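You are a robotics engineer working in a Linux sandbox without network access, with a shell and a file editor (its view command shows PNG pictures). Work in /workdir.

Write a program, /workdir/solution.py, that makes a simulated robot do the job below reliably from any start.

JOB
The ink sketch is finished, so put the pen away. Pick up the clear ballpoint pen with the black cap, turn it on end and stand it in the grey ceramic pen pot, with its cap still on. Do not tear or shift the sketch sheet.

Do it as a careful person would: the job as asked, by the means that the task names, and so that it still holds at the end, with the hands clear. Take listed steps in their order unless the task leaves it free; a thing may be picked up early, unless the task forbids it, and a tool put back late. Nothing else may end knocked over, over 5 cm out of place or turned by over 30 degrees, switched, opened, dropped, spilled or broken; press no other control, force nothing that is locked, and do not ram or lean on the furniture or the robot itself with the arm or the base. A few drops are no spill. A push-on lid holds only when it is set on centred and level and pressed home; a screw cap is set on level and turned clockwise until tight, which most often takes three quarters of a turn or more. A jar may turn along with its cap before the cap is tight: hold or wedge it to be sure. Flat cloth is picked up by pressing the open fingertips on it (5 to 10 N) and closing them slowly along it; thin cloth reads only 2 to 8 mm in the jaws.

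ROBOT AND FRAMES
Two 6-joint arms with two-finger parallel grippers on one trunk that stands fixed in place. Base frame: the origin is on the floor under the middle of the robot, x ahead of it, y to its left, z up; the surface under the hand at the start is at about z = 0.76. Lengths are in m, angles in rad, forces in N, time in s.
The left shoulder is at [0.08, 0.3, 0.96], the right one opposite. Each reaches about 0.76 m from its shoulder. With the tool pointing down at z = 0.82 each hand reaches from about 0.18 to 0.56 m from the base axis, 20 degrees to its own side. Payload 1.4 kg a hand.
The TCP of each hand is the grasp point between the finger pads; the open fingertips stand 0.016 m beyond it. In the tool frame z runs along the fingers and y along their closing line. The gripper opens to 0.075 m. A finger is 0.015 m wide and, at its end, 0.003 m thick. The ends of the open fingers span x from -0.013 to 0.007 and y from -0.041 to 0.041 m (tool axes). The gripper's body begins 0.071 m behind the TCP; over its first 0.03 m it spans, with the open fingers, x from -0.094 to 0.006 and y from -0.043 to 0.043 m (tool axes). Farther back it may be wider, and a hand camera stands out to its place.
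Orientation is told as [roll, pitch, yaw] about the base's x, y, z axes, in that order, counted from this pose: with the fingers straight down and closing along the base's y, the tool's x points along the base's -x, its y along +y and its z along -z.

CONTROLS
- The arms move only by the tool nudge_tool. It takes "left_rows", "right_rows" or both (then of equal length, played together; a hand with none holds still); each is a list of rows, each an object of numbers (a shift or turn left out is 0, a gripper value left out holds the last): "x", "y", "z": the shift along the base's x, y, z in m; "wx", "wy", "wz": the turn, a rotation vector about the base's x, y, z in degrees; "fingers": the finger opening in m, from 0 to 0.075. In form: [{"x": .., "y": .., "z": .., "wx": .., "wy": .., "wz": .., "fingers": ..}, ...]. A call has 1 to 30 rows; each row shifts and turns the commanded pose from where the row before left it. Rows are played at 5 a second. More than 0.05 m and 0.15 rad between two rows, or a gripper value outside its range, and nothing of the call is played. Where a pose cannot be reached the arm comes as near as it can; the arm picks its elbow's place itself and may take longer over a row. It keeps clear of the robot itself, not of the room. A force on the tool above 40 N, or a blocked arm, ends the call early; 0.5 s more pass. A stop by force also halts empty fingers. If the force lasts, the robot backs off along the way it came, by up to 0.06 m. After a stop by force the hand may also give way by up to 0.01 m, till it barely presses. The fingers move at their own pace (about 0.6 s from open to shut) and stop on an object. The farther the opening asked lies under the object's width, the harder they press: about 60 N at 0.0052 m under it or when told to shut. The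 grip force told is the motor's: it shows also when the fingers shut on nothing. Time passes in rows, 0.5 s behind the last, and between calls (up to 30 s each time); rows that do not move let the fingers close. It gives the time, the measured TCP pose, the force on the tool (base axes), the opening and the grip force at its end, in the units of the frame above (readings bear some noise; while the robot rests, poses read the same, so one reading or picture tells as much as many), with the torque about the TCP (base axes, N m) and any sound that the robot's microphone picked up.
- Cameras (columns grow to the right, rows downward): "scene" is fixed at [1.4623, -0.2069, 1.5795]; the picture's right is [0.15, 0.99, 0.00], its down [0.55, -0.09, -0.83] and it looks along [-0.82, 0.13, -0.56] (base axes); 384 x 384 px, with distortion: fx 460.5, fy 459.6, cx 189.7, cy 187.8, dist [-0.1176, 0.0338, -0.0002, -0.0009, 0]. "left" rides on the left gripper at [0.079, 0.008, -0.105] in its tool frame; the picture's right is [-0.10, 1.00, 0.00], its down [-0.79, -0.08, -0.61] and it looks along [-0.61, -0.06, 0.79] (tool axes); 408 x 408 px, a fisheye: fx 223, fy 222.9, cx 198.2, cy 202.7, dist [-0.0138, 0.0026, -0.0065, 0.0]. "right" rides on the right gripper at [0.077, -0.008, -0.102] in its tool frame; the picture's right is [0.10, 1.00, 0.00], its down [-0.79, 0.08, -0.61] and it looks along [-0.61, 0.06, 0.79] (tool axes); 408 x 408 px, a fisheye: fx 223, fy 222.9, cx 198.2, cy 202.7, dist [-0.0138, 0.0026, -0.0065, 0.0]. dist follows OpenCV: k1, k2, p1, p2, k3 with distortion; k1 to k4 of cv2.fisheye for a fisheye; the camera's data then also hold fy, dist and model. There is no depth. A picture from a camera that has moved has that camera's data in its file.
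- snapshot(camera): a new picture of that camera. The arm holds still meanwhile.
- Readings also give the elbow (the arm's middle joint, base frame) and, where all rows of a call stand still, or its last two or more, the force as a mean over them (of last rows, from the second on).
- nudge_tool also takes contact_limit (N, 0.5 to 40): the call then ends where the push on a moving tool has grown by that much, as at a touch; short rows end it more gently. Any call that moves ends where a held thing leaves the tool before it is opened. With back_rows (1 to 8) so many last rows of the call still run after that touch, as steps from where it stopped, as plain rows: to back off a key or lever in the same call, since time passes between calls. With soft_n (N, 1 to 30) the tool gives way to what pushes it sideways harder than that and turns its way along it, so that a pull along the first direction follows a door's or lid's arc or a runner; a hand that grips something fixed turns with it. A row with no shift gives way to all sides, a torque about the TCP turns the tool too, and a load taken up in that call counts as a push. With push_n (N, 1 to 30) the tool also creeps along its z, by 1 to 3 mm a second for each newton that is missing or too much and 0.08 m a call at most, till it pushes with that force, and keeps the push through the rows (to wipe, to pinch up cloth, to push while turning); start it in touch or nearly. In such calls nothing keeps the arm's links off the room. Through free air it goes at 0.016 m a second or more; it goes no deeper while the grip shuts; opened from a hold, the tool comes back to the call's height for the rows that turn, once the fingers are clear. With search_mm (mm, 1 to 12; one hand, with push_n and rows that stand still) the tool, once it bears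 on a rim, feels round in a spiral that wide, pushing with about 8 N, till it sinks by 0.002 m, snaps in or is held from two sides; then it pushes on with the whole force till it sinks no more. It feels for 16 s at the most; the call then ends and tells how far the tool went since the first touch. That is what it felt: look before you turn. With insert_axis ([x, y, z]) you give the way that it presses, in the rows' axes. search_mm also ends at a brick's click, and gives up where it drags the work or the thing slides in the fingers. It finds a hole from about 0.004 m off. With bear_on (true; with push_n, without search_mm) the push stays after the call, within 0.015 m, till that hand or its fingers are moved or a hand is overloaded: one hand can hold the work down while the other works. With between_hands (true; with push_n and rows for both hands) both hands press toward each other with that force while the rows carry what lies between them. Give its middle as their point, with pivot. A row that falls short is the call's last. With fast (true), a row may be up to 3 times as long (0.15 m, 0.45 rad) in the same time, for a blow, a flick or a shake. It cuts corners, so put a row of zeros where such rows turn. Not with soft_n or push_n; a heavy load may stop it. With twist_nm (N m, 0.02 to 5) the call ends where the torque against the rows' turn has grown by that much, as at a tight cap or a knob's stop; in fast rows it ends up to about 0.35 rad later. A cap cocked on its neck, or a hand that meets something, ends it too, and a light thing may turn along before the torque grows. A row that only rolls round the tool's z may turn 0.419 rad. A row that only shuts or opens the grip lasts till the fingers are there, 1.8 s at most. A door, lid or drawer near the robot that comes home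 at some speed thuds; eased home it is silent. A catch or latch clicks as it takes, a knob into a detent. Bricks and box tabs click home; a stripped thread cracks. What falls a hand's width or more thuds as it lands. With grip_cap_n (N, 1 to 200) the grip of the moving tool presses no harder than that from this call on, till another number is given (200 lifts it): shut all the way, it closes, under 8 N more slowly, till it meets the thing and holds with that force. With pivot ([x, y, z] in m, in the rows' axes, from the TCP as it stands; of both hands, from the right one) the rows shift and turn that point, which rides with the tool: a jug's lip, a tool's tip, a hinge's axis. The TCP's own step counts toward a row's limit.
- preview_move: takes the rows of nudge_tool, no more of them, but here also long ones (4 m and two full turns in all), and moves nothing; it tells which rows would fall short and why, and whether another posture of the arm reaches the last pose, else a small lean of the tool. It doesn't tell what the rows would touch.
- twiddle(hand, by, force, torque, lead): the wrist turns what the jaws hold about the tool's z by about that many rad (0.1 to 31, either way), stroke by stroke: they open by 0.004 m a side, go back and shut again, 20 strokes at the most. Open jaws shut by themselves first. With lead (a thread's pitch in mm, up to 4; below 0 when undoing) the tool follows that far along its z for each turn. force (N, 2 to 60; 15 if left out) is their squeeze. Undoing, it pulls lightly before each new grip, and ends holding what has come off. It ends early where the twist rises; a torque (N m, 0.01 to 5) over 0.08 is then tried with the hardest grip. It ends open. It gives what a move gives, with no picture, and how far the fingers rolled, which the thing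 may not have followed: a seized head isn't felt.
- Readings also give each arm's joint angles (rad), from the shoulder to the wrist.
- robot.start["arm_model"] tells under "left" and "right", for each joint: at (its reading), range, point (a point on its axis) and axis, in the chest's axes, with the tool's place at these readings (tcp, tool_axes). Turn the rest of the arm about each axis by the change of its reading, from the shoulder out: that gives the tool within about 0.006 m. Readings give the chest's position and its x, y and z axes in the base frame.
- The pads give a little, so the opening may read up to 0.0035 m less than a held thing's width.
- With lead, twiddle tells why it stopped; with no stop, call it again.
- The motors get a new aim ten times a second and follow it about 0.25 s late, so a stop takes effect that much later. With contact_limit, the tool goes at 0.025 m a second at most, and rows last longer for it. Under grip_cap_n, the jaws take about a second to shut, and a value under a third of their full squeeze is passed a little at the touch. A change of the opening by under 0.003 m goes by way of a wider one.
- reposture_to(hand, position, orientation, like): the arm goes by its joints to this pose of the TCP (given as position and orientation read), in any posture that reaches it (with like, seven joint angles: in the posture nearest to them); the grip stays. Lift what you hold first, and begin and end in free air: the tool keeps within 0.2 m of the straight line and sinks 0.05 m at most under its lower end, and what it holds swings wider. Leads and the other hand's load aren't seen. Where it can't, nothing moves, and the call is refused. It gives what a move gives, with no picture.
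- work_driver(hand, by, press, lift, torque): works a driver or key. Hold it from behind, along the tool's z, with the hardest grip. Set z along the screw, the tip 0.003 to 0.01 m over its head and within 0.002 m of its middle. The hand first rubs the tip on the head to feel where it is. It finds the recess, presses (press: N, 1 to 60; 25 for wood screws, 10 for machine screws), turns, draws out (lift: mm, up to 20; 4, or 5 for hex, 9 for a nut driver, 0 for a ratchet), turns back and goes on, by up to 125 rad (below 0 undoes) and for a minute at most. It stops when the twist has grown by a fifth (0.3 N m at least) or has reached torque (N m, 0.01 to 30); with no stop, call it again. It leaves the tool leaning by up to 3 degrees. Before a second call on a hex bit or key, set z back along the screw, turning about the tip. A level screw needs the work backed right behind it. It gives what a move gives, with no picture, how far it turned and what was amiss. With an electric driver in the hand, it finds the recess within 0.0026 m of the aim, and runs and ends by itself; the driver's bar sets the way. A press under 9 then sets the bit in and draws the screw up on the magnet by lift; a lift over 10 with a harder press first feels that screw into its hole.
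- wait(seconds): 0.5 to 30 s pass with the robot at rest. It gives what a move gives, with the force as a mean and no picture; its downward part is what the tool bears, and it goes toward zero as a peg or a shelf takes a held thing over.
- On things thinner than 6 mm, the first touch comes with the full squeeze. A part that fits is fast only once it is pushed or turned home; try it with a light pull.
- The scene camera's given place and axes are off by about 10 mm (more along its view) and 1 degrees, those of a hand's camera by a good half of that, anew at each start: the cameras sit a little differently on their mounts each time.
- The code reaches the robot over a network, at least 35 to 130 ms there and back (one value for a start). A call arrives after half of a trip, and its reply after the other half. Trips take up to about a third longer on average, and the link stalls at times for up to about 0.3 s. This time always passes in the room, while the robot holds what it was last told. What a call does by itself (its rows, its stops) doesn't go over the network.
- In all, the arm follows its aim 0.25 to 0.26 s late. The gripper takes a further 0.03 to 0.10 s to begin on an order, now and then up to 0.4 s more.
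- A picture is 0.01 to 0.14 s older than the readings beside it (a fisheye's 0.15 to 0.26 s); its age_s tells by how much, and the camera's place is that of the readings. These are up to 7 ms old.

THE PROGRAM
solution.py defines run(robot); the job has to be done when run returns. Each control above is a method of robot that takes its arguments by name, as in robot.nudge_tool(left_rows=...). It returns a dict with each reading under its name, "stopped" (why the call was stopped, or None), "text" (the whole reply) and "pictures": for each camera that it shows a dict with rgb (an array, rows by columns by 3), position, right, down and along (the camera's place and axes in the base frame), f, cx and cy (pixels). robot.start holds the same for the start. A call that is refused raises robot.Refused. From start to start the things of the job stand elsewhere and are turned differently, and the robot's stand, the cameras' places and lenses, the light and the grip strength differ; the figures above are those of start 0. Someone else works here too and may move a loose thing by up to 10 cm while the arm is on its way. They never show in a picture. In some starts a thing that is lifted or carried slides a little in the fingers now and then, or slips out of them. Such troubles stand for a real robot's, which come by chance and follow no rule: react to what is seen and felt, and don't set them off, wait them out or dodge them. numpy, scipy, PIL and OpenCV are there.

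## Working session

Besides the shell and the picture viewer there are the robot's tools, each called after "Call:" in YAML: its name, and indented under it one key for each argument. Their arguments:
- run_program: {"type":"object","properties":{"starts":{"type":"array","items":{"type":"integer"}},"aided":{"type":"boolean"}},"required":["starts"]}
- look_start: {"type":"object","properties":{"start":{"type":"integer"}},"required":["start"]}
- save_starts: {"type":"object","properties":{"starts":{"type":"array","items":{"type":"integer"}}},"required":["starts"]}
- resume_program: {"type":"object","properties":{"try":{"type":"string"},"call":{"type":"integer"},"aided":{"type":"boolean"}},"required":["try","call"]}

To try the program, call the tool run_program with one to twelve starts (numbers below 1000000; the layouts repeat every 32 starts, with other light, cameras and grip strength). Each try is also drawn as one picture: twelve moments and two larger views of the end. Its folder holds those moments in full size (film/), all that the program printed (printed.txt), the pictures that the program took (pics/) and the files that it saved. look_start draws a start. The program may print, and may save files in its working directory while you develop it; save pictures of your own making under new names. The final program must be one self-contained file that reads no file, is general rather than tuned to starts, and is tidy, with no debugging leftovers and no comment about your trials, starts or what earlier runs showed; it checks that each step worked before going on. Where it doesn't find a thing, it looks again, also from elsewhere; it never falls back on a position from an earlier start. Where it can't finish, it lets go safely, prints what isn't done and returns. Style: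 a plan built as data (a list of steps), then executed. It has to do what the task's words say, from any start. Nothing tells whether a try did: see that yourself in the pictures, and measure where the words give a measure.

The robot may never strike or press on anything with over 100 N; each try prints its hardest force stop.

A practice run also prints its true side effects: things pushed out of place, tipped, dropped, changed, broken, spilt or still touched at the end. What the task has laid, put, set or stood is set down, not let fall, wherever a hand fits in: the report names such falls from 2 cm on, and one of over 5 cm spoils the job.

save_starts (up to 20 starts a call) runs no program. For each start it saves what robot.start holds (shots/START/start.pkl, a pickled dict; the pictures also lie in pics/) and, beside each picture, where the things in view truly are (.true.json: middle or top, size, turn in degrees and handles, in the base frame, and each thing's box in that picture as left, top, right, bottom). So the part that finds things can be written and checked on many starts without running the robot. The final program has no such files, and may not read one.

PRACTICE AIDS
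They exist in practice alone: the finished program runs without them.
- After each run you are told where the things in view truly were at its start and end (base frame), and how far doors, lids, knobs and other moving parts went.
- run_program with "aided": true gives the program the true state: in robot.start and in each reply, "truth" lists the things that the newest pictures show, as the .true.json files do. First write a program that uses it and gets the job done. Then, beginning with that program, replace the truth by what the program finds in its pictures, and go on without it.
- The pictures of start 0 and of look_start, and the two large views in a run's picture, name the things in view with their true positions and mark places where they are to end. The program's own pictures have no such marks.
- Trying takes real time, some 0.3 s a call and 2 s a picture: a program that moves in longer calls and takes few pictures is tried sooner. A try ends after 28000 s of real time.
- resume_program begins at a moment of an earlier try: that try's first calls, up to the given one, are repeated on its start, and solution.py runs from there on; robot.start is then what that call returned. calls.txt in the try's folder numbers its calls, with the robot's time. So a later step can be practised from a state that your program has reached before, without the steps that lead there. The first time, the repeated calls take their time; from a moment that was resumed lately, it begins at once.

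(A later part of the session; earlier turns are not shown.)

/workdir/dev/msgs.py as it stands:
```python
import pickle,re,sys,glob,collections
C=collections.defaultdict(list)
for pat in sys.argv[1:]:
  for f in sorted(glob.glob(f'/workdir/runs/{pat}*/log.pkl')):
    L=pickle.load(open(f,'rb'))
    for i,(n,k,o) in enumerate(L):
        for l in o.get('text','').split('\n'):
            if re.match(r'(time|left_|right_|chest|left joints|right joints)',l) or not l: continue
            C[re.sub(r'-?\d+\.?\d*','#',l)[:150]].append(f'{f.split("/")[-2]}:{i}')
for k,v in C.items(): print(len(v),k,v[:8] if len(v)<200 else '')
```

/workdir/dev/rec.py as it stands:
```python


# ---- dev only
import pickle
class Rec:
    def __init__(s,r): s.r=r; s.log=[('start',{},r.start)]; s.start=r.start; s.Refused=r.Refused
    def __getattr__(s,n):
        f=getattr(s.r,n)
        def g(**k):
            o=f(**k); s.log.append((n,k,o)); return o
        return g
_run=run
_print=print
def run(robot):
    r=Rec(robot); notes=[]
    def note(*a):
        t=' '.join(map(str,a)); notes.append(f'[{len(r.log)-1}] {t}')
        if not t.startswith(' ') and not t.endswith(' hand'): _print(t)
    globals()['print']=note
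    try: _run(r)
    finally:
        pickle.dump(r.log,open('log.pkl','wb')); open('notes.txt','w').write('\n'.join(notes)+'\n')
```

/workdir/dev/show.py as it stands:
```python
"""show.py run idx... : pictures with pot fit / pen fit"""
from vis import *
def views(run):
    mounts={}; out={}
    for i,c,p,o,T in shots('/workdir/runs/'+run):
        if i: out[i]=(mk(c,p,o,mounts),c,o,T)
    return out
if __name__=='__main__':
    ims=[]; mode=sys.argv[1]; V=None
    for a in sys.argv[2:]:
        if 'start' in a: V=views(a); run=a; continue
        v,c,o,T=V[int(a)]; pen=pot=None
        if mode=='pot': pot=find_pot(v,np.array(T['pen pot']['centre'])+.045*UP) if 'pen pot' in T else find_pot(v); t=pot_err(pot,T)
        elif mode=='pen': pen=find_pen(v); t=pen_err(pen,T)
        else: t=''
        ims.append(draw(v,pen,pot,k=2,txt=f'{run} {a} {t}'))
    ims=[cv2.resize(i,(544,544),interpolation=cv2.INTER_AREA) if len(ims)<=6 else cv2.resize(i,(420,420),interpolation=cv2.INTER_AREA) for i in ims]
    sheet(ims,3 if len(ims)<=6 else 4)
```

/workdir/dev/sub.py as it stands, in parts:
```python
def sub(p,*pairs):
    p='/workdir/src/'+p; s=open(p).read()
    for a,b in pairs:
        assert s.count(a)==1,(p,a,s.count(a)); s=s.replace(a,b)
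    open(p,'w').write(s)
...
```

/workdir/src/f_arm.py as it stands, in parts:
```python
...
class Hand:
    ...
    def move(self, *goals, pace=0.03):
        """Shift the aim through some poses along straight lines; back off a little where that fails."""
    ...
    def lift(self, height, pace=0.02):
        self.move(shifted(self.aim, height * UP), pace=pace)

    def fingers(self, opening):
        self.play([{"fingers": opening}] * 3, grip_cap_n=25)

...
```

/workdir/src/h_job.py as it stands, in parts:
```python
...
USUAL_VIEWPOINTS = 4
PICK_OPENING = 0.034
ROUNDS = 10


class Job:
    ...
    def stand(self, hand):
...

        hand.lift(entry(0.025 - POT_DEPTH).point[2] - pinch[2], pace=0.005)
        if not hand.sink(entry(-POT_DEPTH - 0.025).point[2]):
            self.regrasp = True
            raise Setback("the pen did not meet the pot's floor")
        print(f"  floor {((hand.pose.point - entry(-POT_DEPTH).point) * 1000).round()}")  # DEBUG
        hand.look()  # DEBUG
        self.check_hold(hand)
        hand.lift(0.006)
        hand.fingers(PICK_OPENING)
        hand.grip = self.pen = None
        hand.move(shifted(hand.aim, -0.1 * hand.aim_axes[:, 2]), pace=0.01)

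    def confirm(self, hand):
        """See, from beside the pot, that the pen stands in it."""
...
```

```bash
cd /workdir/dev; cat calls.py; python calls.py 015_start23 148 159; python calls.py 015_start20 148 158
```

```text
import sys,pickle,numpy as np
sys.path.insert(0,'/workdir/dev')
from vis import *
L=pickle.load(open(f'/workdir/runs/{sys.argv[1]}/log.pkl','rb')); a,b=(int(sys.argv[2]),int(sys.argv[3])) if len(sys.argv)>2 else (0,999)
cmd={h:np.array(L[0][2][h+'_position']) for h in('left','right')}
for i,(n,k,o) in enumerate(L):
    if n=='nudge_tool':
        h='left' if 'left_rows' in k else 'right'; R=k[h+'_rows']
        cmd[h]=cmd[h]+np.array([[r.get(c,0) for c in 'xyz'] for r in R]).sum(0)
        t,A,w=rd(o,h); yaw=azimuth(A[:,1])-np.pi/2; pit=np.arctan2(A[:,2]@level(yaw),-A[2,2])
        if a<=i<=b: print(i,h[0],len(R),'t%.0f'%o['time'],'p',(t+PINCH*A[:,2]).round(4),'y%.0f p%.0f'%(np.degrees(wrap(yaw)),np.degrees(pit)),'err',((t-cmd[h])*1e3).round(1),'w',w,'F',o[h+'_force'],o['stopped'] or '', 'm%.3f'%reach_margin(h,Pose(t+PINCH*A[:,2],yaw,pit)), *[x for x in o['text'].split('\n') if 'short' in x or 'reach' in x or 'sound' in x or 'hear' in x])
        if o['stopped']: cmd[h]=t
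    elif a<=i<=b and n!='start':
        T={t['name']:t for t in o.get('truth',[])}
        print(i,n,k,*[(T[x]['centre']) for x in('ballpoint pen','pen cap','pen pot') if x in T])
148 r 2 t191 p [ 0.7113 -0.2548  0.854 ] y4 p70 err [0.6 0.8 8. ] w 0.0064 F [-1.1, 0.3, 1.7]  m0.106
149 r 2 t192 p [ 0.7115 -0.2554  0.8521] y4 p70 err [0.8 0.2 8.1] w 0.0064 F [-0.5, -0.4, 2.4]  m0.106
150 r 2 t193 p [ 0.7122 -0.2555  0.8518] y4 p71 err [1.5 0.1 9.8] w 0.0064 F [0.1, 0.8, 2.7]  m0.106
151 r 2 t194 p [ 0.713  -0.2555  0.8518] y4 p71 err [ 2.3  0.1 11.7] w 0.0064 F [-0.9, 0.2, 3.1]  m0.106
152 r 2 t195 p [ 0.714  -0.255   0.8516] y4 p72 err [ 3.2  0.6 13.4] w 0.0064 F [-2.2, 0.7, 3.1]  m0.106
153 r 2 t196 p [ 0.7141 -0.2551  0.8518] y4 p72 err [3.3 0.5 9.6] w 0.0064 F [-1.5, -0.4, 0.7]  m0.106
154 snapshot {'camera': 'right'} [0.714, -0.252, 0.837] [0.708, -0.251, 0.908] [0.712, -0.256, 0.805]
155 r 2 t197 p [ 0.714  -0.255   0.8521] y4 p72 err [3.2 0.6 3.9] w 0.0064 F [1.1, -0.2, -0.9]  m0.106
156 r 3 t198 p [ 0.7129 -0.2548  0.8502] y4 p71 err [2.2 0.8 2.1] w 0.0336 F [0.0, 0.7, -1.0]  m0.106
157 r 11 t201 p [ 0.6165 -0.2625  0.8743] y4 p69 err [-0.4 -0.3 -7.6] w 0.0336 F [4.9, 0.4, -2.9]  m0.105
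158 r 9 t203 p [ 0.6048 -0.2614  0.9142] y4 p69 err [-0.9  2.1 -5.6] w 0.0336 F [4.5, 1.1, -0.8]  m0.119
159 snapshot {'camera': 'right'} [0.698, -0.251, 0.826] [0.66, -0.254, 0.887] [0.708, -0.25, 0.805]
148 l 2 t186 p [0.5426 0.0197 0.8431] y-29 p71 err [ 3.1 -2.1  6.1] w 0.0067 F [-0.9, 0.7, 2.6]  m0.084
149 l 2 t187 p [0.5434 0.0193 0.8428] y-29 p71 err [ 3.9 -2.5  7.7] w 0.0067 F [-1.5, 1.0, 3.4]  m0.083
150 l 2 t188 p [0.5438 0.0191 0.8427] y-29 p72 err [ 4.3 -2.7  9.6] w 0.0067 F [-1.4, 0.0, 3.4]  m0.082
151 l 2 t189 p [0.5443 0.0187 0.8428] y-29 p72 err [ 4.8 -3.1 11.6] w 0.0067 F [-1.1, 0.4, 4.1]  m0.080
152 l 2 t190 p [0.5441 0.0183 0.843 ] y-29 p72 err [ 4.6 -3.5  7.8] w 0.0067 F [-1.2, -0.1, 0.8]  m0.081
153 snapshot {'camera': 'left'} [0.541, 0.016, 0.836] [0.534, 0.012, 0.908] [0.544, 0.025, 0.805]
154 l 2 t191 p [0.5443 0.019  0.8433] y-29 p72 err [ 4.8 -2.8  2.1] w 0.0067 F [1.3, -2.3, -2.3]  m0.081
155 l 3 t192 p [0.5433 0.0199 0.8414] y-29 p71 err [ 3.8 -1.9  0.3] w 0.0336 F [0.9, -1.0, -1.1]  m0.082
156 l 11 t195 p [0.4578 0.0691 0.8678] y-29 p69 err [ 0.7  1.7 -7.1] w 0.0338 F [2.6, -1.2, -2.3]  m0.079
157 l 7 t197 p [0.4549 0.076  0.9213] y-30 p70 err [ 1.2 -0.6  1.2] w 0.0338 F [0.8, -0.7, 1.4]  m0.105
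158 snapshot {'camera': 'left'} [0.528, 0.027, 0.826] [0.493, 0.041, 0.887] [0.538, 0.023, 0.805]
```

```bash
cd /workdir/dev; cat t_gap.py; cat x2.py; cat build.sh; cat sub.py; ls ../runs/015_start23/pics | tail -8
```

```text
from show import *
import re
for pat in sys.argv[1:]:
  for f in sorted(glob.glob(f'/workdir/runs/{pat}*/log.pkl')):
    run=f.split('/')[-2]; V=views(run); notes=open(f'/workdir/runs/{run}/notes.txt').read()
    grips=[(int(i),float(a),b=='True',float(c)) for i,a,b,c in re.findall(r"\[(\d+)\]\s+\{'grip': Grip\(to_tip=([\d.]+), tip_side=(\w+), lean=np.float64\(([-\d.]+)",notes)]
    out=[]
    for i,(v,c,o,T) in V.items():
        if c=='scene': continue
        t,A,w=rd(o,c)
        if not 0.003<w<0.013: continue
        g=[g for g in grips if g[0]<i][-1]; g=Grip(*g[1:])
        if not g.tip_side: continue
        s=np.arange(0.005,0.06,0.0005); P=t+PINCH*A[:,2]-s[:,None]*pen_direction(g,A)
        l=np.mean([v.read(v.light,v.project(P+k*0.001*A[:,1])) for k in(-1,0,1)],0); d=l[:-6]-l[6:]
        out.append(f'{i}:{s[3+np.argmax(d)]*1e3:.0f}')
    print(run,round(np.degrees(g.lean)),*out)
import numpy as np
H='right'
def rep(tag,o):
    T={t['name']:t for t in o.get('truth',[])}
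    s=' '.join(f"{T[n]['centre']} y{T[n]['yaw']:.0f} t{T[n]['tilt']} {T[n]['foot_top_z']}" for n in('ballpoint pen','pen cap') if n in T)
    print(tag,o[H+'_position'],'w',o[H+'_gripper_width'],'g',o[H+'_grip_force'],'F',o[H+'_force'],'HEARD '+o['heard'] if o.get('heard') else '',s)
def run(robot):
    go=lambda rows,**k: robot.nudge_tool(**{H+'_rows':rows},**k)
    rep('close',go([{'fingers':0.0}]*3,grip_cap_n=25))
    rep('wait',robot.wait(seconds=2))
    for k in range(8): rep('up',go([{'z':0.003},{'x':0}]))
#!/bin/bash
# build.sh dev|final
cd /workdir
if [ "$1" = final ]; then cat src/*.py | grep -v '# DEBUG$' > solution.py; else cat src/*.py dev/rec.py > solution.py; fi
python -c "import ast;ast.parse(open('/workdir/solution.py').read())" && wc -l solution.py
def sub(p,*pairs):
    p='/workdir/src/'+p; s=open(p).read()
    for a,b in pairs:
        assert s.count(a)==1,(p,a,s.count(a)); s=s.replace(a,b)
    open(p,'w').write(s)
def between(p,a,b,new):
    p='/workdir/src/'+p; s=open(p).read(); i=s.index(a); j=s.index(b,i); open(p,'w').write(s[:i]+new+s[j:])
136_right.json
136_right.png
159_right.json
159_right.png
181_right.json
181_right.png
187_right.json
187_right.png
```

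View /workdir/runs/015_start1033/film.png

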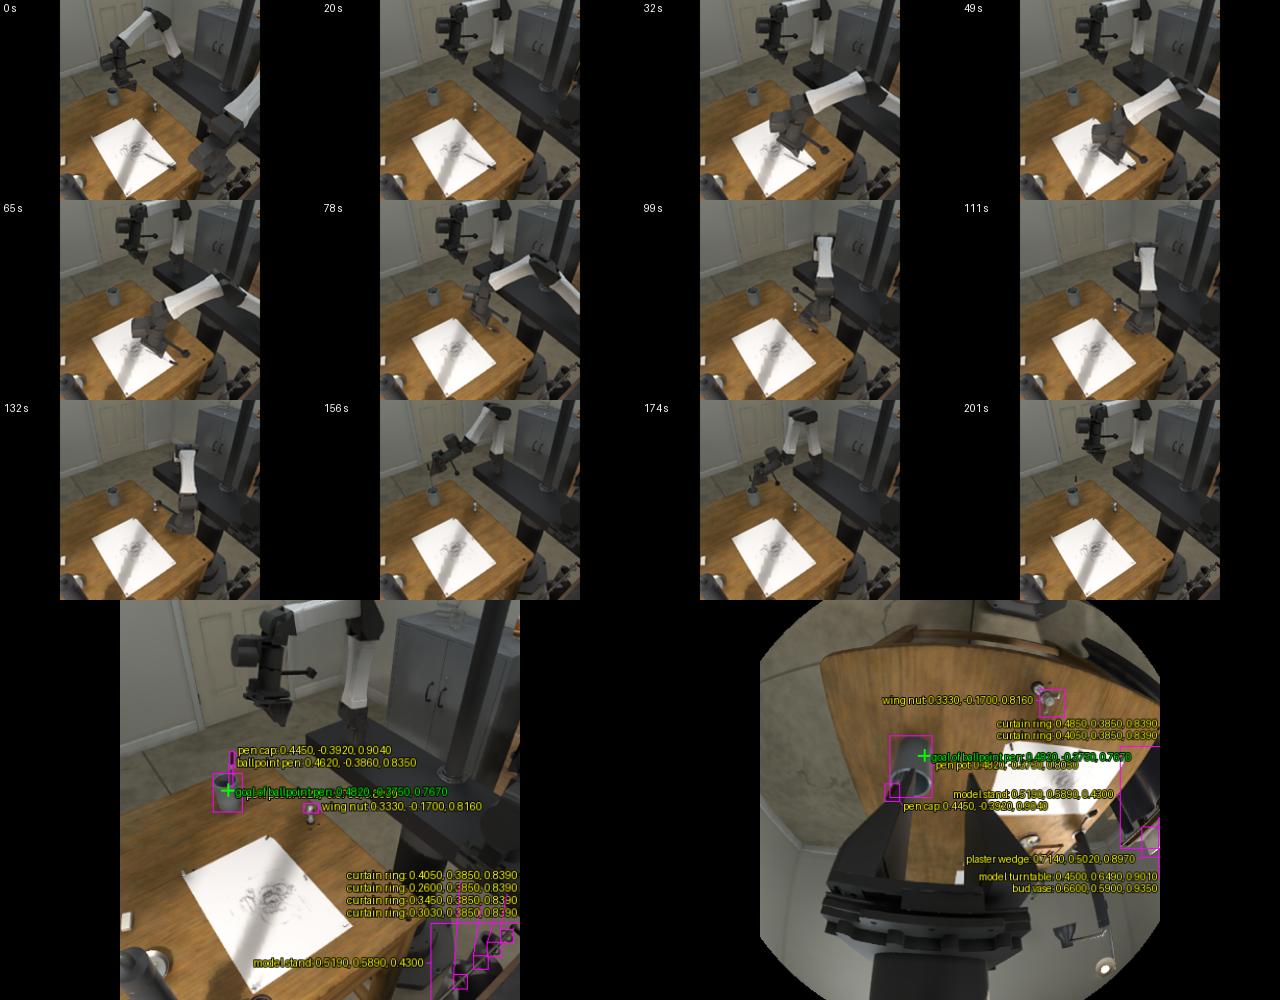

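```bash
cd /workdir/dev; cat rec.py; python track.py 015_start1033 | tail -6
```

```text
# ---- dev only
import pickle
class Rec:
    def __init__(s,r): s.r=r; s.log=[('start',{},r.start)]; s.start=r.start; s.Refused=r.Refused
    def __getattr__(s,n):
        f=getattr(s.r,n)
        def g(**k):
            o=f(**k); s.log.append((n,k,o)); return o
        return g
_run=run
_print=print
def run(robot):
    r=Rec(robot); notes=[]
    def note(*a):
        t=' '.join(map(str,a)); notes.append(f'[{len(r.log)-1}] {t}')
        if not t.startswith(' ') and not t.endswith(' hand'): _print(t)
    globals()['print']=note
    try: _run(r)
    finally:
        pickle.dump(r.log,open('log.pkl','wb')); open('notes.txt','w').write('\n'.join(notes)+'\n')
[102] held r tip(tool) [88.  9. 55.] ang 20 tip [ 0.391 -0.125  0.801] w 0.0068 | stand: right hand
[105] held r tip(tool) [88.  7. 42.] ang 19 tip [ 0.394 -0.36   0.884] w 0.0068
[108] held r tip(tool) [87.  5. 41.] ang 19 tip [ 0.414 -0.367  0.846] w 0.0068
[129] held r tip(tool) [87.  4. 39.] ang 18 tip [ 0.475 -0.378  0.823] w 0.0068 | entry blocked False off [ -2.  -5. -26.] | enters: inside 0.35 (9) before -0.00 (25) off 0.0005 | floor [ 4. -6. -0.]
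[150] held r tip(tool) [85.  4. 40.] ang 19 tip [ 0.485 -0.38   0.764] w 0.0068 | confirm: right hand
[155] PEN [ 0.462 -0.386  0.835] [ 0.445 -0.392  0.904] | standing (0.92, np.float64(0.84)) | park: right hand | the pen stands in the pot
```

```bash
cd /workdir/dev; python - <<'E'
from sub import *
sub('h_job.py',('''        hand.lift(0.006)
        hand.fingers(PICK_OPENING)
        hand.grip = self.pen = None
        hand.move(''','''        hand.lift(0.006)
        hand.fingers(EASED_OPENING)
        hand.grip = self.pen = None
        hand.lift(0.02, pace=0.005)
        hand.fingers(PICK_OPENING)
        hand.move('''),
('PICK_OPENING = 0.034\n','PICK_OPENING = 0.034\nEASED_OPENING = 0.02                # frees the pen while the fingertips are still within the rim\n'))
E
./build.sh dev
```

```text
1170 solution.py
```

Call:
run_program:
  starts: [23,20,5,21,2034,3011,4004,5002]
  aided: true

```text
start 23: the program ran to its end; ended at 213 s after 164 calls; force stops 0; side effects: none; picture: runs/016_start23/film.png
truly, at the start (base frame, m): ballpoint pen middle [0.562, 0.141, 0.765], turned -51.0 degrees; pen pot middle [0.712, -0.256, 0.805], turned 57.0 degrees; model stand middle [0.569, 0.639, 0.43], turned 0.0 degrees; curtain ring middle [0.395, 0.435, 0.839], slid to -0.0 (shut 0.0, open -0.094); curtain ring middle [0.353, 0.435, 0.839], slid to -0.0 (shut 0.0, open -0.056); curtain ring middle [0.455, 0.435, 0.839], slid to 0.0 (shut 0.0, open -0.15); curtain ring middle [0.31, 0.435, 0.839], slid to -0.0 (shut 0.0, open -0.017); wing nut middle [0.383, -0.12, 0.816], turned 0.0 degrees; washer middle [0.383, -0.12, 0.804], turned 0.0 degrees; washer middle [0.383, -0.12, 0.802], turned 0.0 degrees; hex lock nut middle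 [0.383, -0.12, 0.797], turned 0.0 degrees; block magnet middle [0.51, 0.19, 0.763], turned 3.0 degrees; pen cap middle [0.534, 0.207, 0.766], turned -50.0 degrees; block magnet middle [0.514, -0.137, 0.763], turned 24.0 degrees; curtain ring middle [0.618, 0.435, 0.839], slid to 0.0 (shut 0.0, open -0.305); block magnet middle [0.507, 0.031, 0.763], turned 76.0 degrees
truly, at the end (base frame, m): ballpoint pen middle [0.701, -0.26, 0.826], turned 56.0 degrees; pen pot middle [0.712, -0.256, 0.805], turned 57.0 degrees; model stand middle [0.569, 0.639, 0.43], turned 0.0 degrees; curtain ring middle [0.395, 0.435, 0.839], slid to -0.0 (shut 0.0, open -0.094); curtain ring middle [0.455, 0.435, 0.839], slid to 0.0 (shut 0.0, open -0.15); curtain ring middle [0.535, 0.435, 0.839], slid to 0.0 (shut 0.0, open -0.226); wing nut middle [0.383, -0.12, 0.816], turned 0.0 degrees; block magnet middle [0.51, 0.189, 0.763], turned 3.0 degrees; pen cap middle [0.663, -0.258, 0.887], turned 56.0 degrees; pebble middle [0.545, 0.665, 0.917], turned 40.0 degrees; model turntable middle [0.5, 0.699, 0.901], turned to 0.0 degrees (shut 0.0, open 90.0); block magnet middle [0.508, 0.031, 0.763], turned 76.0 degrees; plaster cube middle [0.47, 0.735, 0.937], turned 25.0 degrees
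truly, parts that move: curtain ring slides from 0 (shut) to -94 (open) mm: -0 at the start, -0 to -0 on the way, -0 at the end; curtain ring slides from 0 (shut) to -56 (open) mm: -0 at the start, -0 to -0 on the way, -0 at the end; curtain ring slides from 0 (shut) to -150 (open) mm: 0 at the start, 0 to 0 on the way, 0 at the end; curtain ring slides from 0 (shut) to -17 (open) mm: -0 at the start, -0 to -0 on the way, -0 at the end; curtain ring slides from 0 (shut) to -305 (open) mm: 0 at the start, 0 to 0 on the way, 0 at the end; curtain ring slides from 0 (shut) to -226 (open) mm: 0 at the start, 0 to 0 on the way, 0 at the end; model turntable turns from 0 (shut) to 90 (open) degrees: 0 at the start, 0 to 0 on the way, 0 at the end; curtain ring slides from 0 (shut) to -379 (open) mm: 0 at the start, 0 to 0 on the way, 0 at the end
the pen stands in the pot

start 20: the program ran to its end; ended at 201 s after 159 calls; force stops 0; side effects: none; picture: runs/016_start20/film.png
truly, at the start (base frame, m): ballpoint pen middle [0.263, 0.391, 0.765], turned -6.0 degrees; pen pot middle [0.544, 0.025, 0.805], turned -20.0 degrees; model stand middle [-0.085, 0.748, 0.43], turned 45.0 degrees; sketch sheet middle [0.389, 0.354, 0.76], its own corners [[0.432, 0.149, 0.76], [0.601, 0.318, 0.76], [0.354, 0.566, 0.76], [0.177, 0.389, 0.76]], 100% lying open; block magnet middle [0.301, 0.275, 0.763], turned 121.0 degrees; block magnet middle [0.425, 0.16, 0.763], turned 69.0 degrees; push pin middle [0.595, 0.319, 0.773], turned 45.0 degrees; wing nut middle [0.32, 0.08, 0.816], turned 45.0 degrees; washer middle [0.32, 0.08, 0.804], turned 45.0 degrees; washer middle [0.32, 0.08, 0.802], turned 45.0 degrees; hex lock nut middle [0.32, 0.08,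 0.797], turned 45.0 degrees; pen cap middle [0.196, 0.418, 0.766], turned -5.0 degrees; push pin middle [0.352, 0.56, 0.773], turned 45.0 degrees; push pin middle [0.574, 0.547, 0.769], turned -65.0 degrees; pin dish middle [0.573, 0.559, 0.767], turned 45.0 degrees; eraser middle [0.675, 0.463, 0.766], turned 115.0 degrees
truly, at the end (base frame, m): ballpoint pen middle [0.534, 0.028, 0.826], turned -180.0 degrees; pen pot middle [0.544, 0.025, 0.805], turned -20.0 degrees; model stand middle [-0.085, 0.748, 0.43], turned 45.0 degrees; block magnet middle [0.301, 0.275, 0.763], turned 121.0 degrees; sketch sheet middle [0.389, 0.354, 0.76], its own corners [[0.432, 0.149, 0.76], [0.601, 0.318, 0.76], [0.354, 0.566, 0.76], [0.177, 0.389, 0.76]], 100% lying open; wing nut middle [0.32, 0.08, 0.816], turned 45.0 degrees; block magnet middle [0.425, 0.16, 0.763], turned 69.0 degrees; washer middle [0.32, 0.08, 0.804], turned 45.0 degrees; hex lock nut middle [0.32, 0.08, 0.797], turned 45.0 degrees; pen cap middle [0.497, 0.041, 0.886], turned -180.0 degrees; push pin middle [0.595, 0.319, 0.773], turned 45.0 degrees; desk lamp switch middle [0.444, 0.656, 0.831], turned to -22.0 degrees (shut -22.0, open 22.0); pin dish middle [0.573, 0.559, 0.767], turned 45.0 degrees
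truly, parts that move: desk lamp switch turns from -22 (shut) to 22 (open) degrees: -22 at the start, -22 to -22 on the way, -22 at the end; curtain ring slides from 0 (shut) to -226 (open) mm: 0 at the start, 0 to 0 on the way, -0 at the end; desk lamp arm turns from 0 (shut) to 120 (open) degrees: 0 at the start, 0 to 0 on the way, 0 at the end; curtain ring slides from 0 (shut) to -150 (open) mm: 0 at the start, 0 to 0 on the way, 0 at the end
the pen stands in the pot

start 5: the program ran to its end; ended at 217 s after 166 calls; force stops 0; side effects: none; picture: runs/016_start5/film.png
truly, at the start (base frame, m): ballpoint pen middle [0.263, 0.391, 0.765], turned -6.0 degrees; pen pot middle [0.548, 0.016, 0.805], turned 26.0 degrees; model stand middle [-0.085, 0.748, 0.43], turned 45.0 degrees; sketch sheet middle [0.389, 0.354, 0.76], its own corners [[0.432, 0.149, 0.76], [0.601, 0.318, 0.76], [0.354, 0.566, 0.76], [0.177, 0.389, 0.76]], 100% lying open; block magnet middle [0.301, 0.275, 0.763], turned 121.0 degrees; block magnet middle [0.425, 0.16, 0.763], turned 69.0 degrees; push pin middle [0.595, 0.319, 0.773], turned 45.0 degrees; wing nut middle [0.32, 0.08, 0.816], turned 45.0 degrees; washer middle [0.32, 0.08, 0.804], turned 45.0 degrees; washer middle [0.32, 0.08, 0.802], turned 45.0 degrees; hex lock nut middle [0.32, 0.08, 0.797], turned 45.0 degrees; pen cap middle [0.196, 0.418, 0.766], turned -5.0 degrees; push pin middle [0.352, 0.56, 0.773], turned 45.0 degrees; push pin middle [0.574, 0.547, 0.769], turned -65.0 degrees; pin dish middle [0.573, 0.559, 0.767], turned 45.0 degrees; eraser middle [0.675, 0.463, 0.766], turned 115.0 degrees
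truly, at the end (base frame, m): ballpoint pen middle [0.542, 0.026, 0.826], turned 51.0 degrees; pen pot middle [0.548, 0.016, 0.805], turned 26.0 degrees; model stand middle [-0.085, 0.748, 0.43], turned 45.0 degrees; block magnet middle [0.301, 0.275, 0.763], turned 121.0 degrees; sketch sheet middle [0.389, 0.354, 0.76], its own corners [[0.432, 0.149, 0.76], [0.601, 0.318, 0.76], [0.354, 0.566, 0.76], [0.177, 0.389, 0.76]], 100% lying open; wing nut middle [0.32, 0.08, 0.816], turned 45.0 degrees; block magnet middle [0.425, 0.16, 0.763], turned 69.0 degrees; washer middle [0.32, 0.08, 0.804], turned 45.0 degrees; washer middle [0.32, 0.08, 0.802], turned 45.0 degrees; hex lock nut middle [0.32, 0.08, 0.797], turned 45.0 degrees; pen cap middle [0.512, 0.05, 0.886], turned 51.0 degrees; push pin middle [0.595, 0.319, 0.773], turned 45.0 degrees; desk lamp switch middle [0.444, 0.656, 0.831], turned to -22.0 degrees (shut -22.0, open 22.0); pin dish middle [0.573, 0.559, 0.767], turned 45.0 degrees
truly, parts that move: desk lamp switch turns from -22 (shut) to 22 (open) degrees: -22 at the start, -22 to -22 on the way, -22 at the end; curtain ring slides from 0 (shut) to -226 (open) mm: 0 at the start, 0 to 0 on the way, -0 at the end; curtain ring slides from 0 (shut) to -305 (open) mm: 0 at the start, 0 to 0 on the way, 0 at the end; desk lamp arm turns from 0 (shut) to 120 (open) degrees: 0 at the start, 0 to 0 on the way, 0 at the end
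the pen stands in the pot

start 21: the program ran to its end; ended at 188 s after 143 calls; force stops 0; side effects: none; picture: runs/016_start21/film.png
truly, at the start (base frame, m): ballpoint pen middle [0.562, 0.141, 0.765], turned -51.0 degrees; pen pot middle [0.595, -0.235, 0.805], turned -82.0 degrees; model stand middle [0.569, 0.639, 0.43], turned 0.0 degrees; curtain ring middle [0.395, 0.435, 0.839], slid to -0.0 (shut 0.0, open -0.094); curtain ring middle [0.353, 0.435, 0.839], slid to -0.0 (shut 0.0, open -0.056); curtain ring middle [0.455, 0.435, 0.839], slid to 0.0 (shut 0.0, open -0.15); curtain ring middle [0.31, 0.435, 0.839], slid to -0.0 (shut 0.0, open -0.017); wing nut middle [0.383, -0.12, 0.816], turned 0.0 degrees; block magnet middle [0.51, 0.19, 0.763], turned 3.0 degrees; pen cap middle [0.534, 0.207, 0.766], turned -50.0 degrees; washer middle [0.383, -0.12, 0.804], turned 0.0 degrees; washer middle [0.383, -0.12, 0.802], turned 0.0 degrees; hex lock nut middle [0.383, -0.12, 0.797], turned 0.0 degrees; block magnet middle [0.514, -0.137, 0.763], turned 24.0 degrees; block magnet middle [0.507, 0.031, 0.763], turned 76.0 degrees; curtain ring middle [0.696, 0.435, 0.839], slid to 0.0 (shut 0.0, open -0.379)
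truly, at the end (base frame, m): ballpoint pen middle [0.585, -0.239, 0.826], turned -133.0 degrees; pen pot middle [0.595, -0.235, 0.805], turned -82.0 degrees; model stand middle [0.569, 0.639, 0.43], turned 0.0 degrees; curtain ring middle [0.31, 0.435, 0.839], slid to -0.0 (shut 0.0, open -0.017); curtain ring middle [0.455, 0.435, 0.839], slid to 0.0 (shut 0.0, open -0.15); pen cap middle [0.55, -0.253, 0.886], turned -133.0 degrees; wing nut middle [0.383, -0.12, 0.816], turned 0.0 degrees; curtain ring middle [0.535, 0.435, 0.839], slid to 0.0 (shut 0.0, open -0.226); washer middle [0.383, -0.12, 0.804], turned 0.0 degrees; washer middle [0.383, -0.12, 0.802], turned 0.0 degrees; hex lock nut middle [0.383, -0.12, 0.797], turned 0.0 degrees; block magnet middle [0.51, 0.189, 0.763], turned 3.0 degrees; curtain ring middle [0.618, 0.435, 0.839], slid to 0.0 (shut 0.0, open -0.305); block magnet middle [0.514, -0.137, 0.763], turned 24.0 degrees; block magnet middle [0.508, 0.031, 0.763], turned 76.0 degrees
truly, parts that move: curtain ring slides from 0 (shut) to -94 (open) mm: -0 at the start, -0 to -0 on the way, -0 at the end; curtain ring slides from 0 (shut) to -56 (open) mm: -0 at the start, -0 to -0 on the way, -0 at the end; curtain ring slides from 0 (shut) to -150 (open) mm: 0 at the start, 0 to 0 on the way, 0 at the end; curtain ring slides from 0 (shut) to -17 (open) mm: -0 at the start, -0 to -0 on the way, -0 at the end; curtain ring slides from 0 (shut) to -379 (open) mm: 0 at the start, 0 to 0 on the way, 0 at the end; model turntable turns from 0 (shut) to 90 (open) degrees: 0 at the start, 0 to 0 on the way, 0 at the end; curtain ring slides from 0 (shut) to -226 (open) mm: 0 at the start, 0 to 0 on the way, 0 at the end; curtain ring slides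 from 0 (shut) to -305 (open) mm: 0 at the start, 0 to 0 on the way, 0 at the end
the pen stands in the pot

start 2034: the program ran to its end; ended at 199 s after 155 calls; force stops 0; side effects: none; picture: runs/016_start2034/film.png
truly, at the start (base frame, m): ballpoint pen middle [0.512, 0.091, 0.765], turned -51.0 degrees; pen pot middle [0.45, -0.277, 0.805], turned -88.0 degrees; model stand middle [0.519, 0.589, 0.43], turned 0.0 degrees; curtain ring middle [0.405, 0.385, 0.839], slid to 0.0 (shut 0.0, open -0.15); curtain ring middle [0.345, 0.385, 0.839], slid to -0.0 (shut 0.0, open -0.094); curtain ring middle [0.303, 0.385, 0.839], slid to -0.0 (shut 0.0, open -0.056); wing nut middle [0.333, -0.17, 0.816], turned 0.0 degrees; washer middle [0.333, -0.17, 0.804], turned 0.0 degrees; curtain ring middle [0.26, 0.385, 0.839], slid to -0.0 (shut 0.0, open -0.017); washer middle [0.333, -0.17, 0.802], turned 0.0 degrees; hex lock nut middle [0.333, -0.17, 0.797], turned 0.0 degrees; block magnet middle [0.464, -0.187, 0.763], turned 24.0 degrees; curtain ring middle [0.568, 0.385, 0.839], slid to 0.0 (shut 0.0, open -0.305); pen cap middle [0.484, 0.157, 0.766], turned -50.0 degrees; block magnet middle [0.46, 0.14, 0.763], turned 3.0 degrees; curtain ring middle [0.646, 0.385, 0.839], slid to 0.0 (shut 0.0, open -0.379)
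truly, at the end (base frame, m): ballpoint pen middle [0.439, -0.275, 0.826], turned -83.0 degrees; pen pot middle [0.45, -0.277, 0.805], turned -88.0 degrees; model stand middle [0.519, 0.589, 0.43], turned 0.0 degrees; pen cap middle [0.402, -0.274, 0.887], turned -83.0 degrees; curtain ring middle [0.303, 0.385, 0.839], slid to -0.0 (shut 0.0, open -0.056); curtain ring middle [0.345, 0.385, 0.839], slid to -0.0 (shut 0.0, open -0.094); curtain ring middle [0.26, 0.385, 0.839], slid to -0.0 (shut 0.0, open -0.017); curtain ring middle [0.405, 0.385, 0.839], slid to 0.0 (shut 0.0, open -0.15); curtain ring middle [0.485, 0.385, 0.839], slid to 0.0 (shut 0.0, open -0.226); wing nut middle [0.333, -0.17, 0.816], turned 0.0 degrees; pebble middle [0.495, 0.615, 0.917], turned 40.0 degrees; model turntable middle [0.45, 0.649, 0.901], turned to 0.0 degrees (shut 0.0, open 90.0); block magnet middle [0.458, -0.019, 0.763], turned 76.0 degrees; plaster wedge middle [0.714, 0.502, 0.897], turned 15.0 degrees; bud vase middle [0.66, 0.59, 0.935], turned 0.0 degrees
truly, parts that move: curtain ring slides from 0 (shut) to -150 (open) mm: 0 at the start, 0 to 0 on the way, 0 at the end; curtain ring slides from 0 (shut) to -94 (open) mm: -0 at the start, -0 to -0 on the way, -0 at the end; curtain ring slides from 0 (shut) to -56 (open) mm: -0 at the start, -0 to -0 on the way, -0 at the end; curtain ring slides from 0 (shut) to -17 (open) mm: -0 at the start, -0 to -0 on the way, -0 at the end; curtain ring slides from 0 (shut) to -305 (open) mm: 0 at the start, 0 to 0 on the way, 0 at the end; curtain ring slides from 0 (shut) to -379 (open) mm: 0 at the start, 0 to 0 on the way, 0 at the end; curtain ring slides from 0 (shut) to -226 (open) mm: 0 at the start, 0 to 0 on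 the way, 0 at the end; model turntable turns from 0 (shut) to 90 (open) degrees: 0 at the start, 0 to 0 on the way, 0 at the end
the pen stands in the pot

start 3011: the program ran to its end; ended at 211 s after 156 calls; force stops 0; side effects: none; picture: runs/016_start3011/film.png
truly, at the start (base frame, m): ballpoint pen middle [0.562, 0.091, 0.765], turned -51.0 degrees; pen pot middle [0.526, -0.393, 0.805], turned 177.0 degrees; model stand middle [0.569, 0.589, 0.43], turned 0.0 degrees; curtain ring middle [0.395, 0.385, 0.839], slid to -0.0 (shut 0.0, open -0.094); curtain ring middle [0.353, 0.385, 0.839], slid to -0.0 (shut 0.0, open -0.056); curtain ring middle [0.31, 0.385, 0.839], slid to -0.0 (shut 0.0, open -0.017); wing nut middle [0.383, -0.17, 0.816], turned 0.0 degrees; washer middle [0.383, -0.17, 0.804], turned 0.0 degrees; washer middle [0.383, -0.17, 0.802], turned 0.0 degrees; hex lock nut middle [0.383, -0.17, 0.797], turned 0.0 degrees; block magnet middle [0.514, -0.187, 0.763], turned 24.0 degrees; pen cap middle [0.534, 0.157, 0.766], turned -50.0 degrees; block magnet middle [0.51, 0.14, 0.763], turned 3.0 degrees; curtain ring middle [0.618, 0.385, 0.839], slid to 0.0 (shut 0.0, open -0.305); curtain ring middle [0.696, 0.385, 0.839], slid to 0.0 (shut 0.0, open -0.379); block magnet middle [0.507, -0.019, 0.763], turned 76.0 degrees
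truly, at the end (base frame, m): ballpoint pen middle [0.516, -0.39, 0.826], turned -109.0 degrees; pen pot middle [0.526, -0.393, 0.805], turned 177.0 degrees; model stand middle [0.569, 0.589, 0.43], turned 0.0 degrees; curtain ring middle [0.395, 0.385, 0.839], slid to -0.0 (shut 0.0, open -0.094); pen cap middle [0.48, -0.38, 0.887], turned -109.0 degrees; curtain ring middle [0.455, 0.385, 0.839], slid to 0.0 (shut 0.0, open -0.15); wing nut middle [0.383, -0.17, 0.816], turned 0.0 degrees; hex lock nut middle [0.383, -0.17, 0.797], turned 0.0 degrees; curtain ring middle [0.535, 0.385, 0.839], slid to 0.0 (shut 0.0, open -0.226); block magnet middle [0.51, 0.139, 0.763], turned 3.0 degrees; pebble middle [0.545, 0.615, 0.917], turned 40.0 degrees; model turntable middle [0.5, 0.649, 0.901], turned to 0.0 degrees (shut 0.0, open 90.0); plaster cube middle [0.47, 0.685, 0.937], turned 25.0 degrees; block magnet middle [0.508, -0.019, 0.763], turned 76.0 degrees
truly, parts that move: curtain ring slides from 0 (shut) to -94 (open) mm: -0 at the start, -0 to -0 on the way, -0 at the end; curtain ring slides from 0 (shut) to -56 (open) mm: -0 at the start, -0 to -0 on the way, -0 at the end; curtain ring slides from 0 (shut) to -17 (open) mm: -0 at the start, -0 to -0 on the way, -0 at the end; curtain ring slides from 0 (shut) to -305 (open) mm: 0 at the start, 0 to 0 on the way, 0 at the end; curtain ring slides from 0 (shut) to -379 (open) mm: 0 at the start, 0 to 0 on the way, 0 at the end; model turntable turns from 0 (shut) to 90 (open) degrees: 0 at the start, 0 to 0 on the way, 0 at the end; curtain ring slides from 0 (shut) to -150 (open) mm: 0 at the start, 0 to 0 on the way, 0 at the end; curtain ring slides from 0 (shut) to -226 (open) mm: 0 at the start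, 0 to 0 on the way, 0 at the end
the pen stands in the pot

start 4004: the program ran to its end; ended at 203 s after 160 calls; force stops 0; side effects: none; picture: runs/016_start4004/film.png
truly, at the start (base frame, m): ballpoint pen middle [0.462, 0.141, 0.765], turned -51.0 degrees; pen pot middle [0.504, -0.363, 0.805], turned -61.0 degrees; model stand middle [0.469, 0.639, 0.43], turned 0.0 degrees; curtain ring middle [0.435, 0.435, 0.839], slid to 0.0 (shut 0.0, open -0.226); curtain ring middle [0.355, 0.435, 0.839], slid to 0.0 (shut 0.0, open -0.15); pen cap middle [0.434, 0.207, 0.766], turned -50.0 degrees; block magnet middle [0.41, 0.19, 0.763], turned 3.0 degrees; curtain ring middle [0.295, 0.435, 0.839], slid to -0.0 (shut 0.0, open -0.094); curtain ring middle [0.518, 0.435, 0.839], slid to 0.0 (shut 0.0, open -0.305); curtain ring middle [0.253, 0.435, 0.839], slid to -0.0 (shut 0.0, open -0.056); block magnet middle [0.414, -0.137, 0.763], turned 24.0 degrees; wing nut middle [0.283, -0.12, 0.816], turned 0.0 degrees; washer middle [0.283, -0.12, 0.804], turned 0.0 degrees; washer middle [0.283, -0.12, 0.802], turned 0.0 degrees; hex lock nut middle [0.283, -0.12, 0.797], turned 0.0 degrees; curtain ring middle [0.21, 0.435, 0.839], slid to -0.0 (shut 0.0, open -0.017)
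truly, at the end (base frame, m): ballpoint pen middle [0.493, -0.363, 0.826], turned 48.0 degrees; pen pot middle [0.504, -0.363, 0.805], turned -61.0 degrees; model stand middle [0.469, 0.639, 0.43], turned 0.0 degrees; pen cap middle [0.455, -0.354, 0.886], turned 48.0 degrees; curtain ring middle [0.295, 0.435, 0.839], slid to -0.0 (shut 0.0, open -0.094); curtain ring middle [0.355, 0.435, 0.839], slid to 0.0 (shut 0.0, open -0.15); curtain ring middle [0.253, 0.435, 0.839], slid to -0.0 (shut 0.0, open -0.056); curtain ring middle [0.21, 0.435, 0.839], slid to -0.0 (shut 0.0, open -0.017); curtain ring middle [0.435, 0.435, 0.839], slid to 0.0 (shut 0.0, open -0.226); curtain ring middle [0.518, 0.435, 0.839], slid to 0.0 (shut 0.0, open -0.305); wing nut middle [0.283, -0.12, 0.816], turned 0.0 degrees; washer middle [0.283, -0.12, 0.804], turned 0.0 degrees; hex lock nut middle [0.283, -0.12, 0.797], turned 0.0 degrees; block magnet middle [0.41, 0.189, 0.763], turned 3.0 degrees; curtain ring middle [0.596, 0.435, 0.839], slid to 0.0 (shut 0.0, open -0.379); block magnet middle [0.408, 0.031, 0.763], turned 76.0 degrees
truly, parts that move: curtain ring slides from 0 (shut) to -226 (open) mm: 0 at the start, 0 to 0 on the way, 0 at the end; curtain ring slides from 0 (shut) to -150 (open) mm: 0 at the start, 0 to 0 on the way, 0 at the end; curtain ring slides from 0 (shut) to -94 (open) mm: -0 at the start, -0 to -0 on the way, -0 at the end; curtain ring slides from 0 (shut) to -305 (open) mm: 0 at the start, 0 to 0 on the way, 0 at the end; curtain ring slides from 0 (shut) to -56 (open) mm: -0 at the start, -0 to -0 on the way, -0 at the end; curtain ring slides from 0 (shut) to -17 (open) mm: -0 at the start, -0 to -0 on the way, -0 at the end; curtain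 ring slides from 0 (shut) to -379 (open) mm: 0 at the start, 0 to 0 on the way, 0 at the end; model turntable turns from 0 (shut) to 90 (open) degrees: 0 at the start, 0 to 0 on the way, 0 at the end
the pen stands in the pot

start 5002: the program ran to its end; ended at 218 s after 167 calls; force stops 0; side effects: none; picture: runs/016_start5002/film.png
truly, at the start (base frame, m): ballpoint pen middle [0.562, 0.141, 0.765], turned -51.0 degrees; pen pot middle [0.464, -0.223, 0.805], turned 158.0 degrees; model stand middle [0.569, 0.639, 0.43], turned 0.0 degrees; curtain ring middle [0.395, 0.435, 0.839], slid to -0.0 (shut 0.0, open -0.094); curtain ring middle [0.353, 0.435, 0.839], slid to -0.0 (shut 0.0, open -0.056); curtain ring middle [0.455, 0.435, 0.839], slid to 0.0 (shut 0.0, open -0.15); curtain ring middle [0.31, 0.435, 0.839], slid to -0.0 (shut 0.0, open -0.017); curtain ring middle [0.535, 0.435, 0.839], slid to 0.0 (shut 0.0, open -0.226); wing nut middle [0.383, -0.12, 0.816], turned 0.0 degrees; washer middle [0.383, -0.12, 0.804], turned 0.0 degrees; block magnet middle [0.51, 0.19, 0.763], turned 3.0 degrees; washer middle [0.383, -0.12, 0.802], turned 0.0 degrees; pen cap middle [0.534, 0.207, 0.766], turned -50.0 degrees; hex lock nut middle [0.383, -0.12, 0.797], turned 0.0 degrees; block magnet middle [0.514, -0.137, 0.763], turned 24.0 degrees; curtain ring middle [0.618, 0.435, 0.839], slid to 0.0 (shut 0.0, open -0.305)
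truly, at the end (base frame, m): ballpoint pen middle [0.457, -0.215, 0.826], turned 29.0 degrees; pen pot middle [0.464, -0.223, 0.805], turned 158.0 degrees; model stand middle [0.569, 0.639, 0.43], turned 0.0 degrees; curtain ring middle [0.353, 0.435, 0.839], slid to -0.0 (shut 0.0, open -0.056); curtain ring middle [0.395, 0.435, 0.839], slid to -0.0 (shut 0.0, open -0.094); pen cap middle [0.432, -0.185, 0.886], turned 29.0 degrees; curtain ring middle [0.455, 0.435, 0.839], slid to 0.0 (shut 0.0, open -0.15); wing nut middle [0.383, -0.12, 0.816], turned 0.0 degrees; curtain ring middle [0.535, 0.435, 0.839], slid to 0.0 (shut 0.0, open -0.226); washer middle [0.383, -0.12, 0.804], turned 0.0 degrees; washer middle [0.383, -0.12, 0.802], turned 0.0 degrees; hex lock nut middle [0.383, -0.12, 0.797], turned 0.0 degrees; curtain ring middle [0.618, 0.435, 0.839], slid to 0.0 (shut 0.0, open -0.305); block magnet middle [0.514, -0.137, 0.763], turned 24.0 degrees; model turntable middle [0.5, 0.699, 0.901], turned to 0.0 degrees (shut 0.0, open 90.0)
truly, parts that move: curtain ring slides from 0 (shut) to -94 (open) mm: -0 at the start, -0 to -0 on the way, -0 at the end; curtain ring slides from 0 (shut) to -56 (open) mm: -0 at the start, -0 to -0 on the way, -0 at the end; curtain ring slides from 0 (shut) to -150 (open) mm: 0 at the start, 0 to 0 on the way, 0 at the end; curtain ring slides from 0 (shut) to -17 (open) mm: -0 at the start, -0 to -0 on the way, -0 at the end; curtain ring slides from 0 (shut) to -226 (open) mm: 0 at the start, 0 to 0 on the way, 0 at the end; curtain ring slides from 0 (shut) to -305 (open) mm: 0 at the start, 0 to 0 on the way, 0 at the end; curtain ring slides from 0 (shut) to -379 (open) mm: 0 at the start, 0 to 0 on the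 way, 0 at the end; model turntable turns from 0 (shut) to 90 (open) degrees: 0 at the start, 0 to 0 on the way, 0 at the end
setback: the pen does not lie as planned
the pen stands in the pot
```

```bash
cd /workdir/dev; python track.py 016_start5002; cat ../runs/016_start5002/notes.txt | cut -c1-200; python msgs.py 016
```

```text
== 016_start5002
[0] POT [ 0.464 -0.223  0.805]
[0] PEN [0.562 0.141 0.765] [0.534 0.207 0.766] | pick: left hand | setback: the pen does not lie as planned | pick: left hand | table error 1.8
[51] held l tip(tool) [-76.  -1.  46.] ang 22 tip [0.582 0.075 0.791] w 0.0063 | lay: left hand
[53] held l tip(tool) [-78.  -0.  46.] ang 22 tip [ 0.414 -0.032  0.815] w 0.0063 | lay error 1.7
[73] PEN [0.426 0.038 0.765] [0.437 0.109 0.765] | pick: left hand | table error -0.2
[113] held l tip(tool) [84. -3. 44.] ang 21 tip [ 0.405 -0.031  0.801] w 0.0066 | stand: left hand
[116] held l tip(tool) [91. -6. 46.] ang 21 tip [ 0.391 -0.168  0.882] w 0.0066
[119] held l tip(tool) [89. -2. 46.] ang 22 tip [ 0.418 -0.181  0.851] w 0.0066
[140] held l tip(tool) [90. -5. 46.] ang 22 tip [ 0.465 -0.224  0.824] w 0.0066 | entry blocked False off [ -1.   0. -25.] | enters: inside 0.67 (11) before -0.01 (20) off -0.0020 | floor [ 2. -2.  1.]
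[159] held l tip(tool) [89. -4. 45.] ang 22 tip [ 0.469 -0.226  0.764] w 0.0066 | confirm: left hand
[166] PEN [ 0.457 -0.215  0.826] [ 0.432 -0.185  0.886] | standing (0.91, np.float64(0.78)) | park: left hand | the pen stands in the pot
[10] pick: left hand
[10]    {'grip': Grip(to_tip=0.09, tip_side=True, lean=np.float64(0.3490658503988659))}
[14] setback: the pen does not lie as planned
[14] pick: left hand
[14]    {'grip': Grip(to_tip=0.09, tip_side=False, lean=np.float64(0.3490658503988659))}
[18]   pen seen [0.546 0.185 0.765] -69 s 1.00 off [-5.  3. 77.]
[22]   pen seen [0.546 0.184 0.765] -69 s 0.99 off [ 2.  0. 37.]
[26]   pen seen [0.545 0.184 0.765] -68 s 1.00 off [ 1. -0. 21.]
[40]   table error 1.8
[41]   pen seen [0.546 0.184 0.765] -68 s 1.00 off [ 1. -0.  2.]
[48]   pen seen [0.546 0.183 0.765] -68 s 1.00 off [-1.  2.  2.]
[51] lay: left hand
[51]    {'place': Pen(mouth=array([0.432, 0.088, 0.765]), heading=np.float64(-1.7453292519943295), score=1.0)}
[70]   lay error 1.7
[73] pick: left hand
[73]    {'grip': Grip(to_tip=0.09, tip_side=True, lean=np.float64(0.3490658503988659))}
[77]   pen seen [0.434 0.093 0.765] -100 s 1.00 off [ 5. -9. 75.]
[81]   pen seen [0.433 0.095 0.765] -100 s 1.00 off [ 3. -3. 34.]
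[85]   pen seen [0.433 0.096 0.765] -100 s 1.00 off [ 1. -2. 21.]
[100]   table error -0.2
[101]   pen seen [0.429 0.09  0.765] -98 s 0.71 off [ 3.  4. -0.]
[110]   pen seen [0.427 0.09  0.765] -98 s 0.83 off [1. 2. 1.]
[113] stand: left hand
[113]    {}
[116]   pot seen (array([ 0.474, -0.219,  0.856]), 1.0)
[119]   pot seen (array([ 0.472, -0.221,  0.855]), 0.82)
[140]   pot seen (array([ 0.471, -0.221,  0.855]), 0.81)
[140]   entry blocked False off [ -1.   0. -25.]
[140]   enters: inside 0.67 (11) before -0.01 (20) off -0.0020
[158]   floor [ 2. -2.  1.]
[164] confirm: left hand
[164]    {}
[166]   standing (0.91, np.float64(0.78))
[166] park: left hand
[166]    {}
[167] the pen stands in the pot
185 taken ['016_start20:3', '016_start20:5', '016_start20:8', '016_start20:10', '016_start20:13', '016_start20:17', '016_start20:21', '016_start20:36']
```

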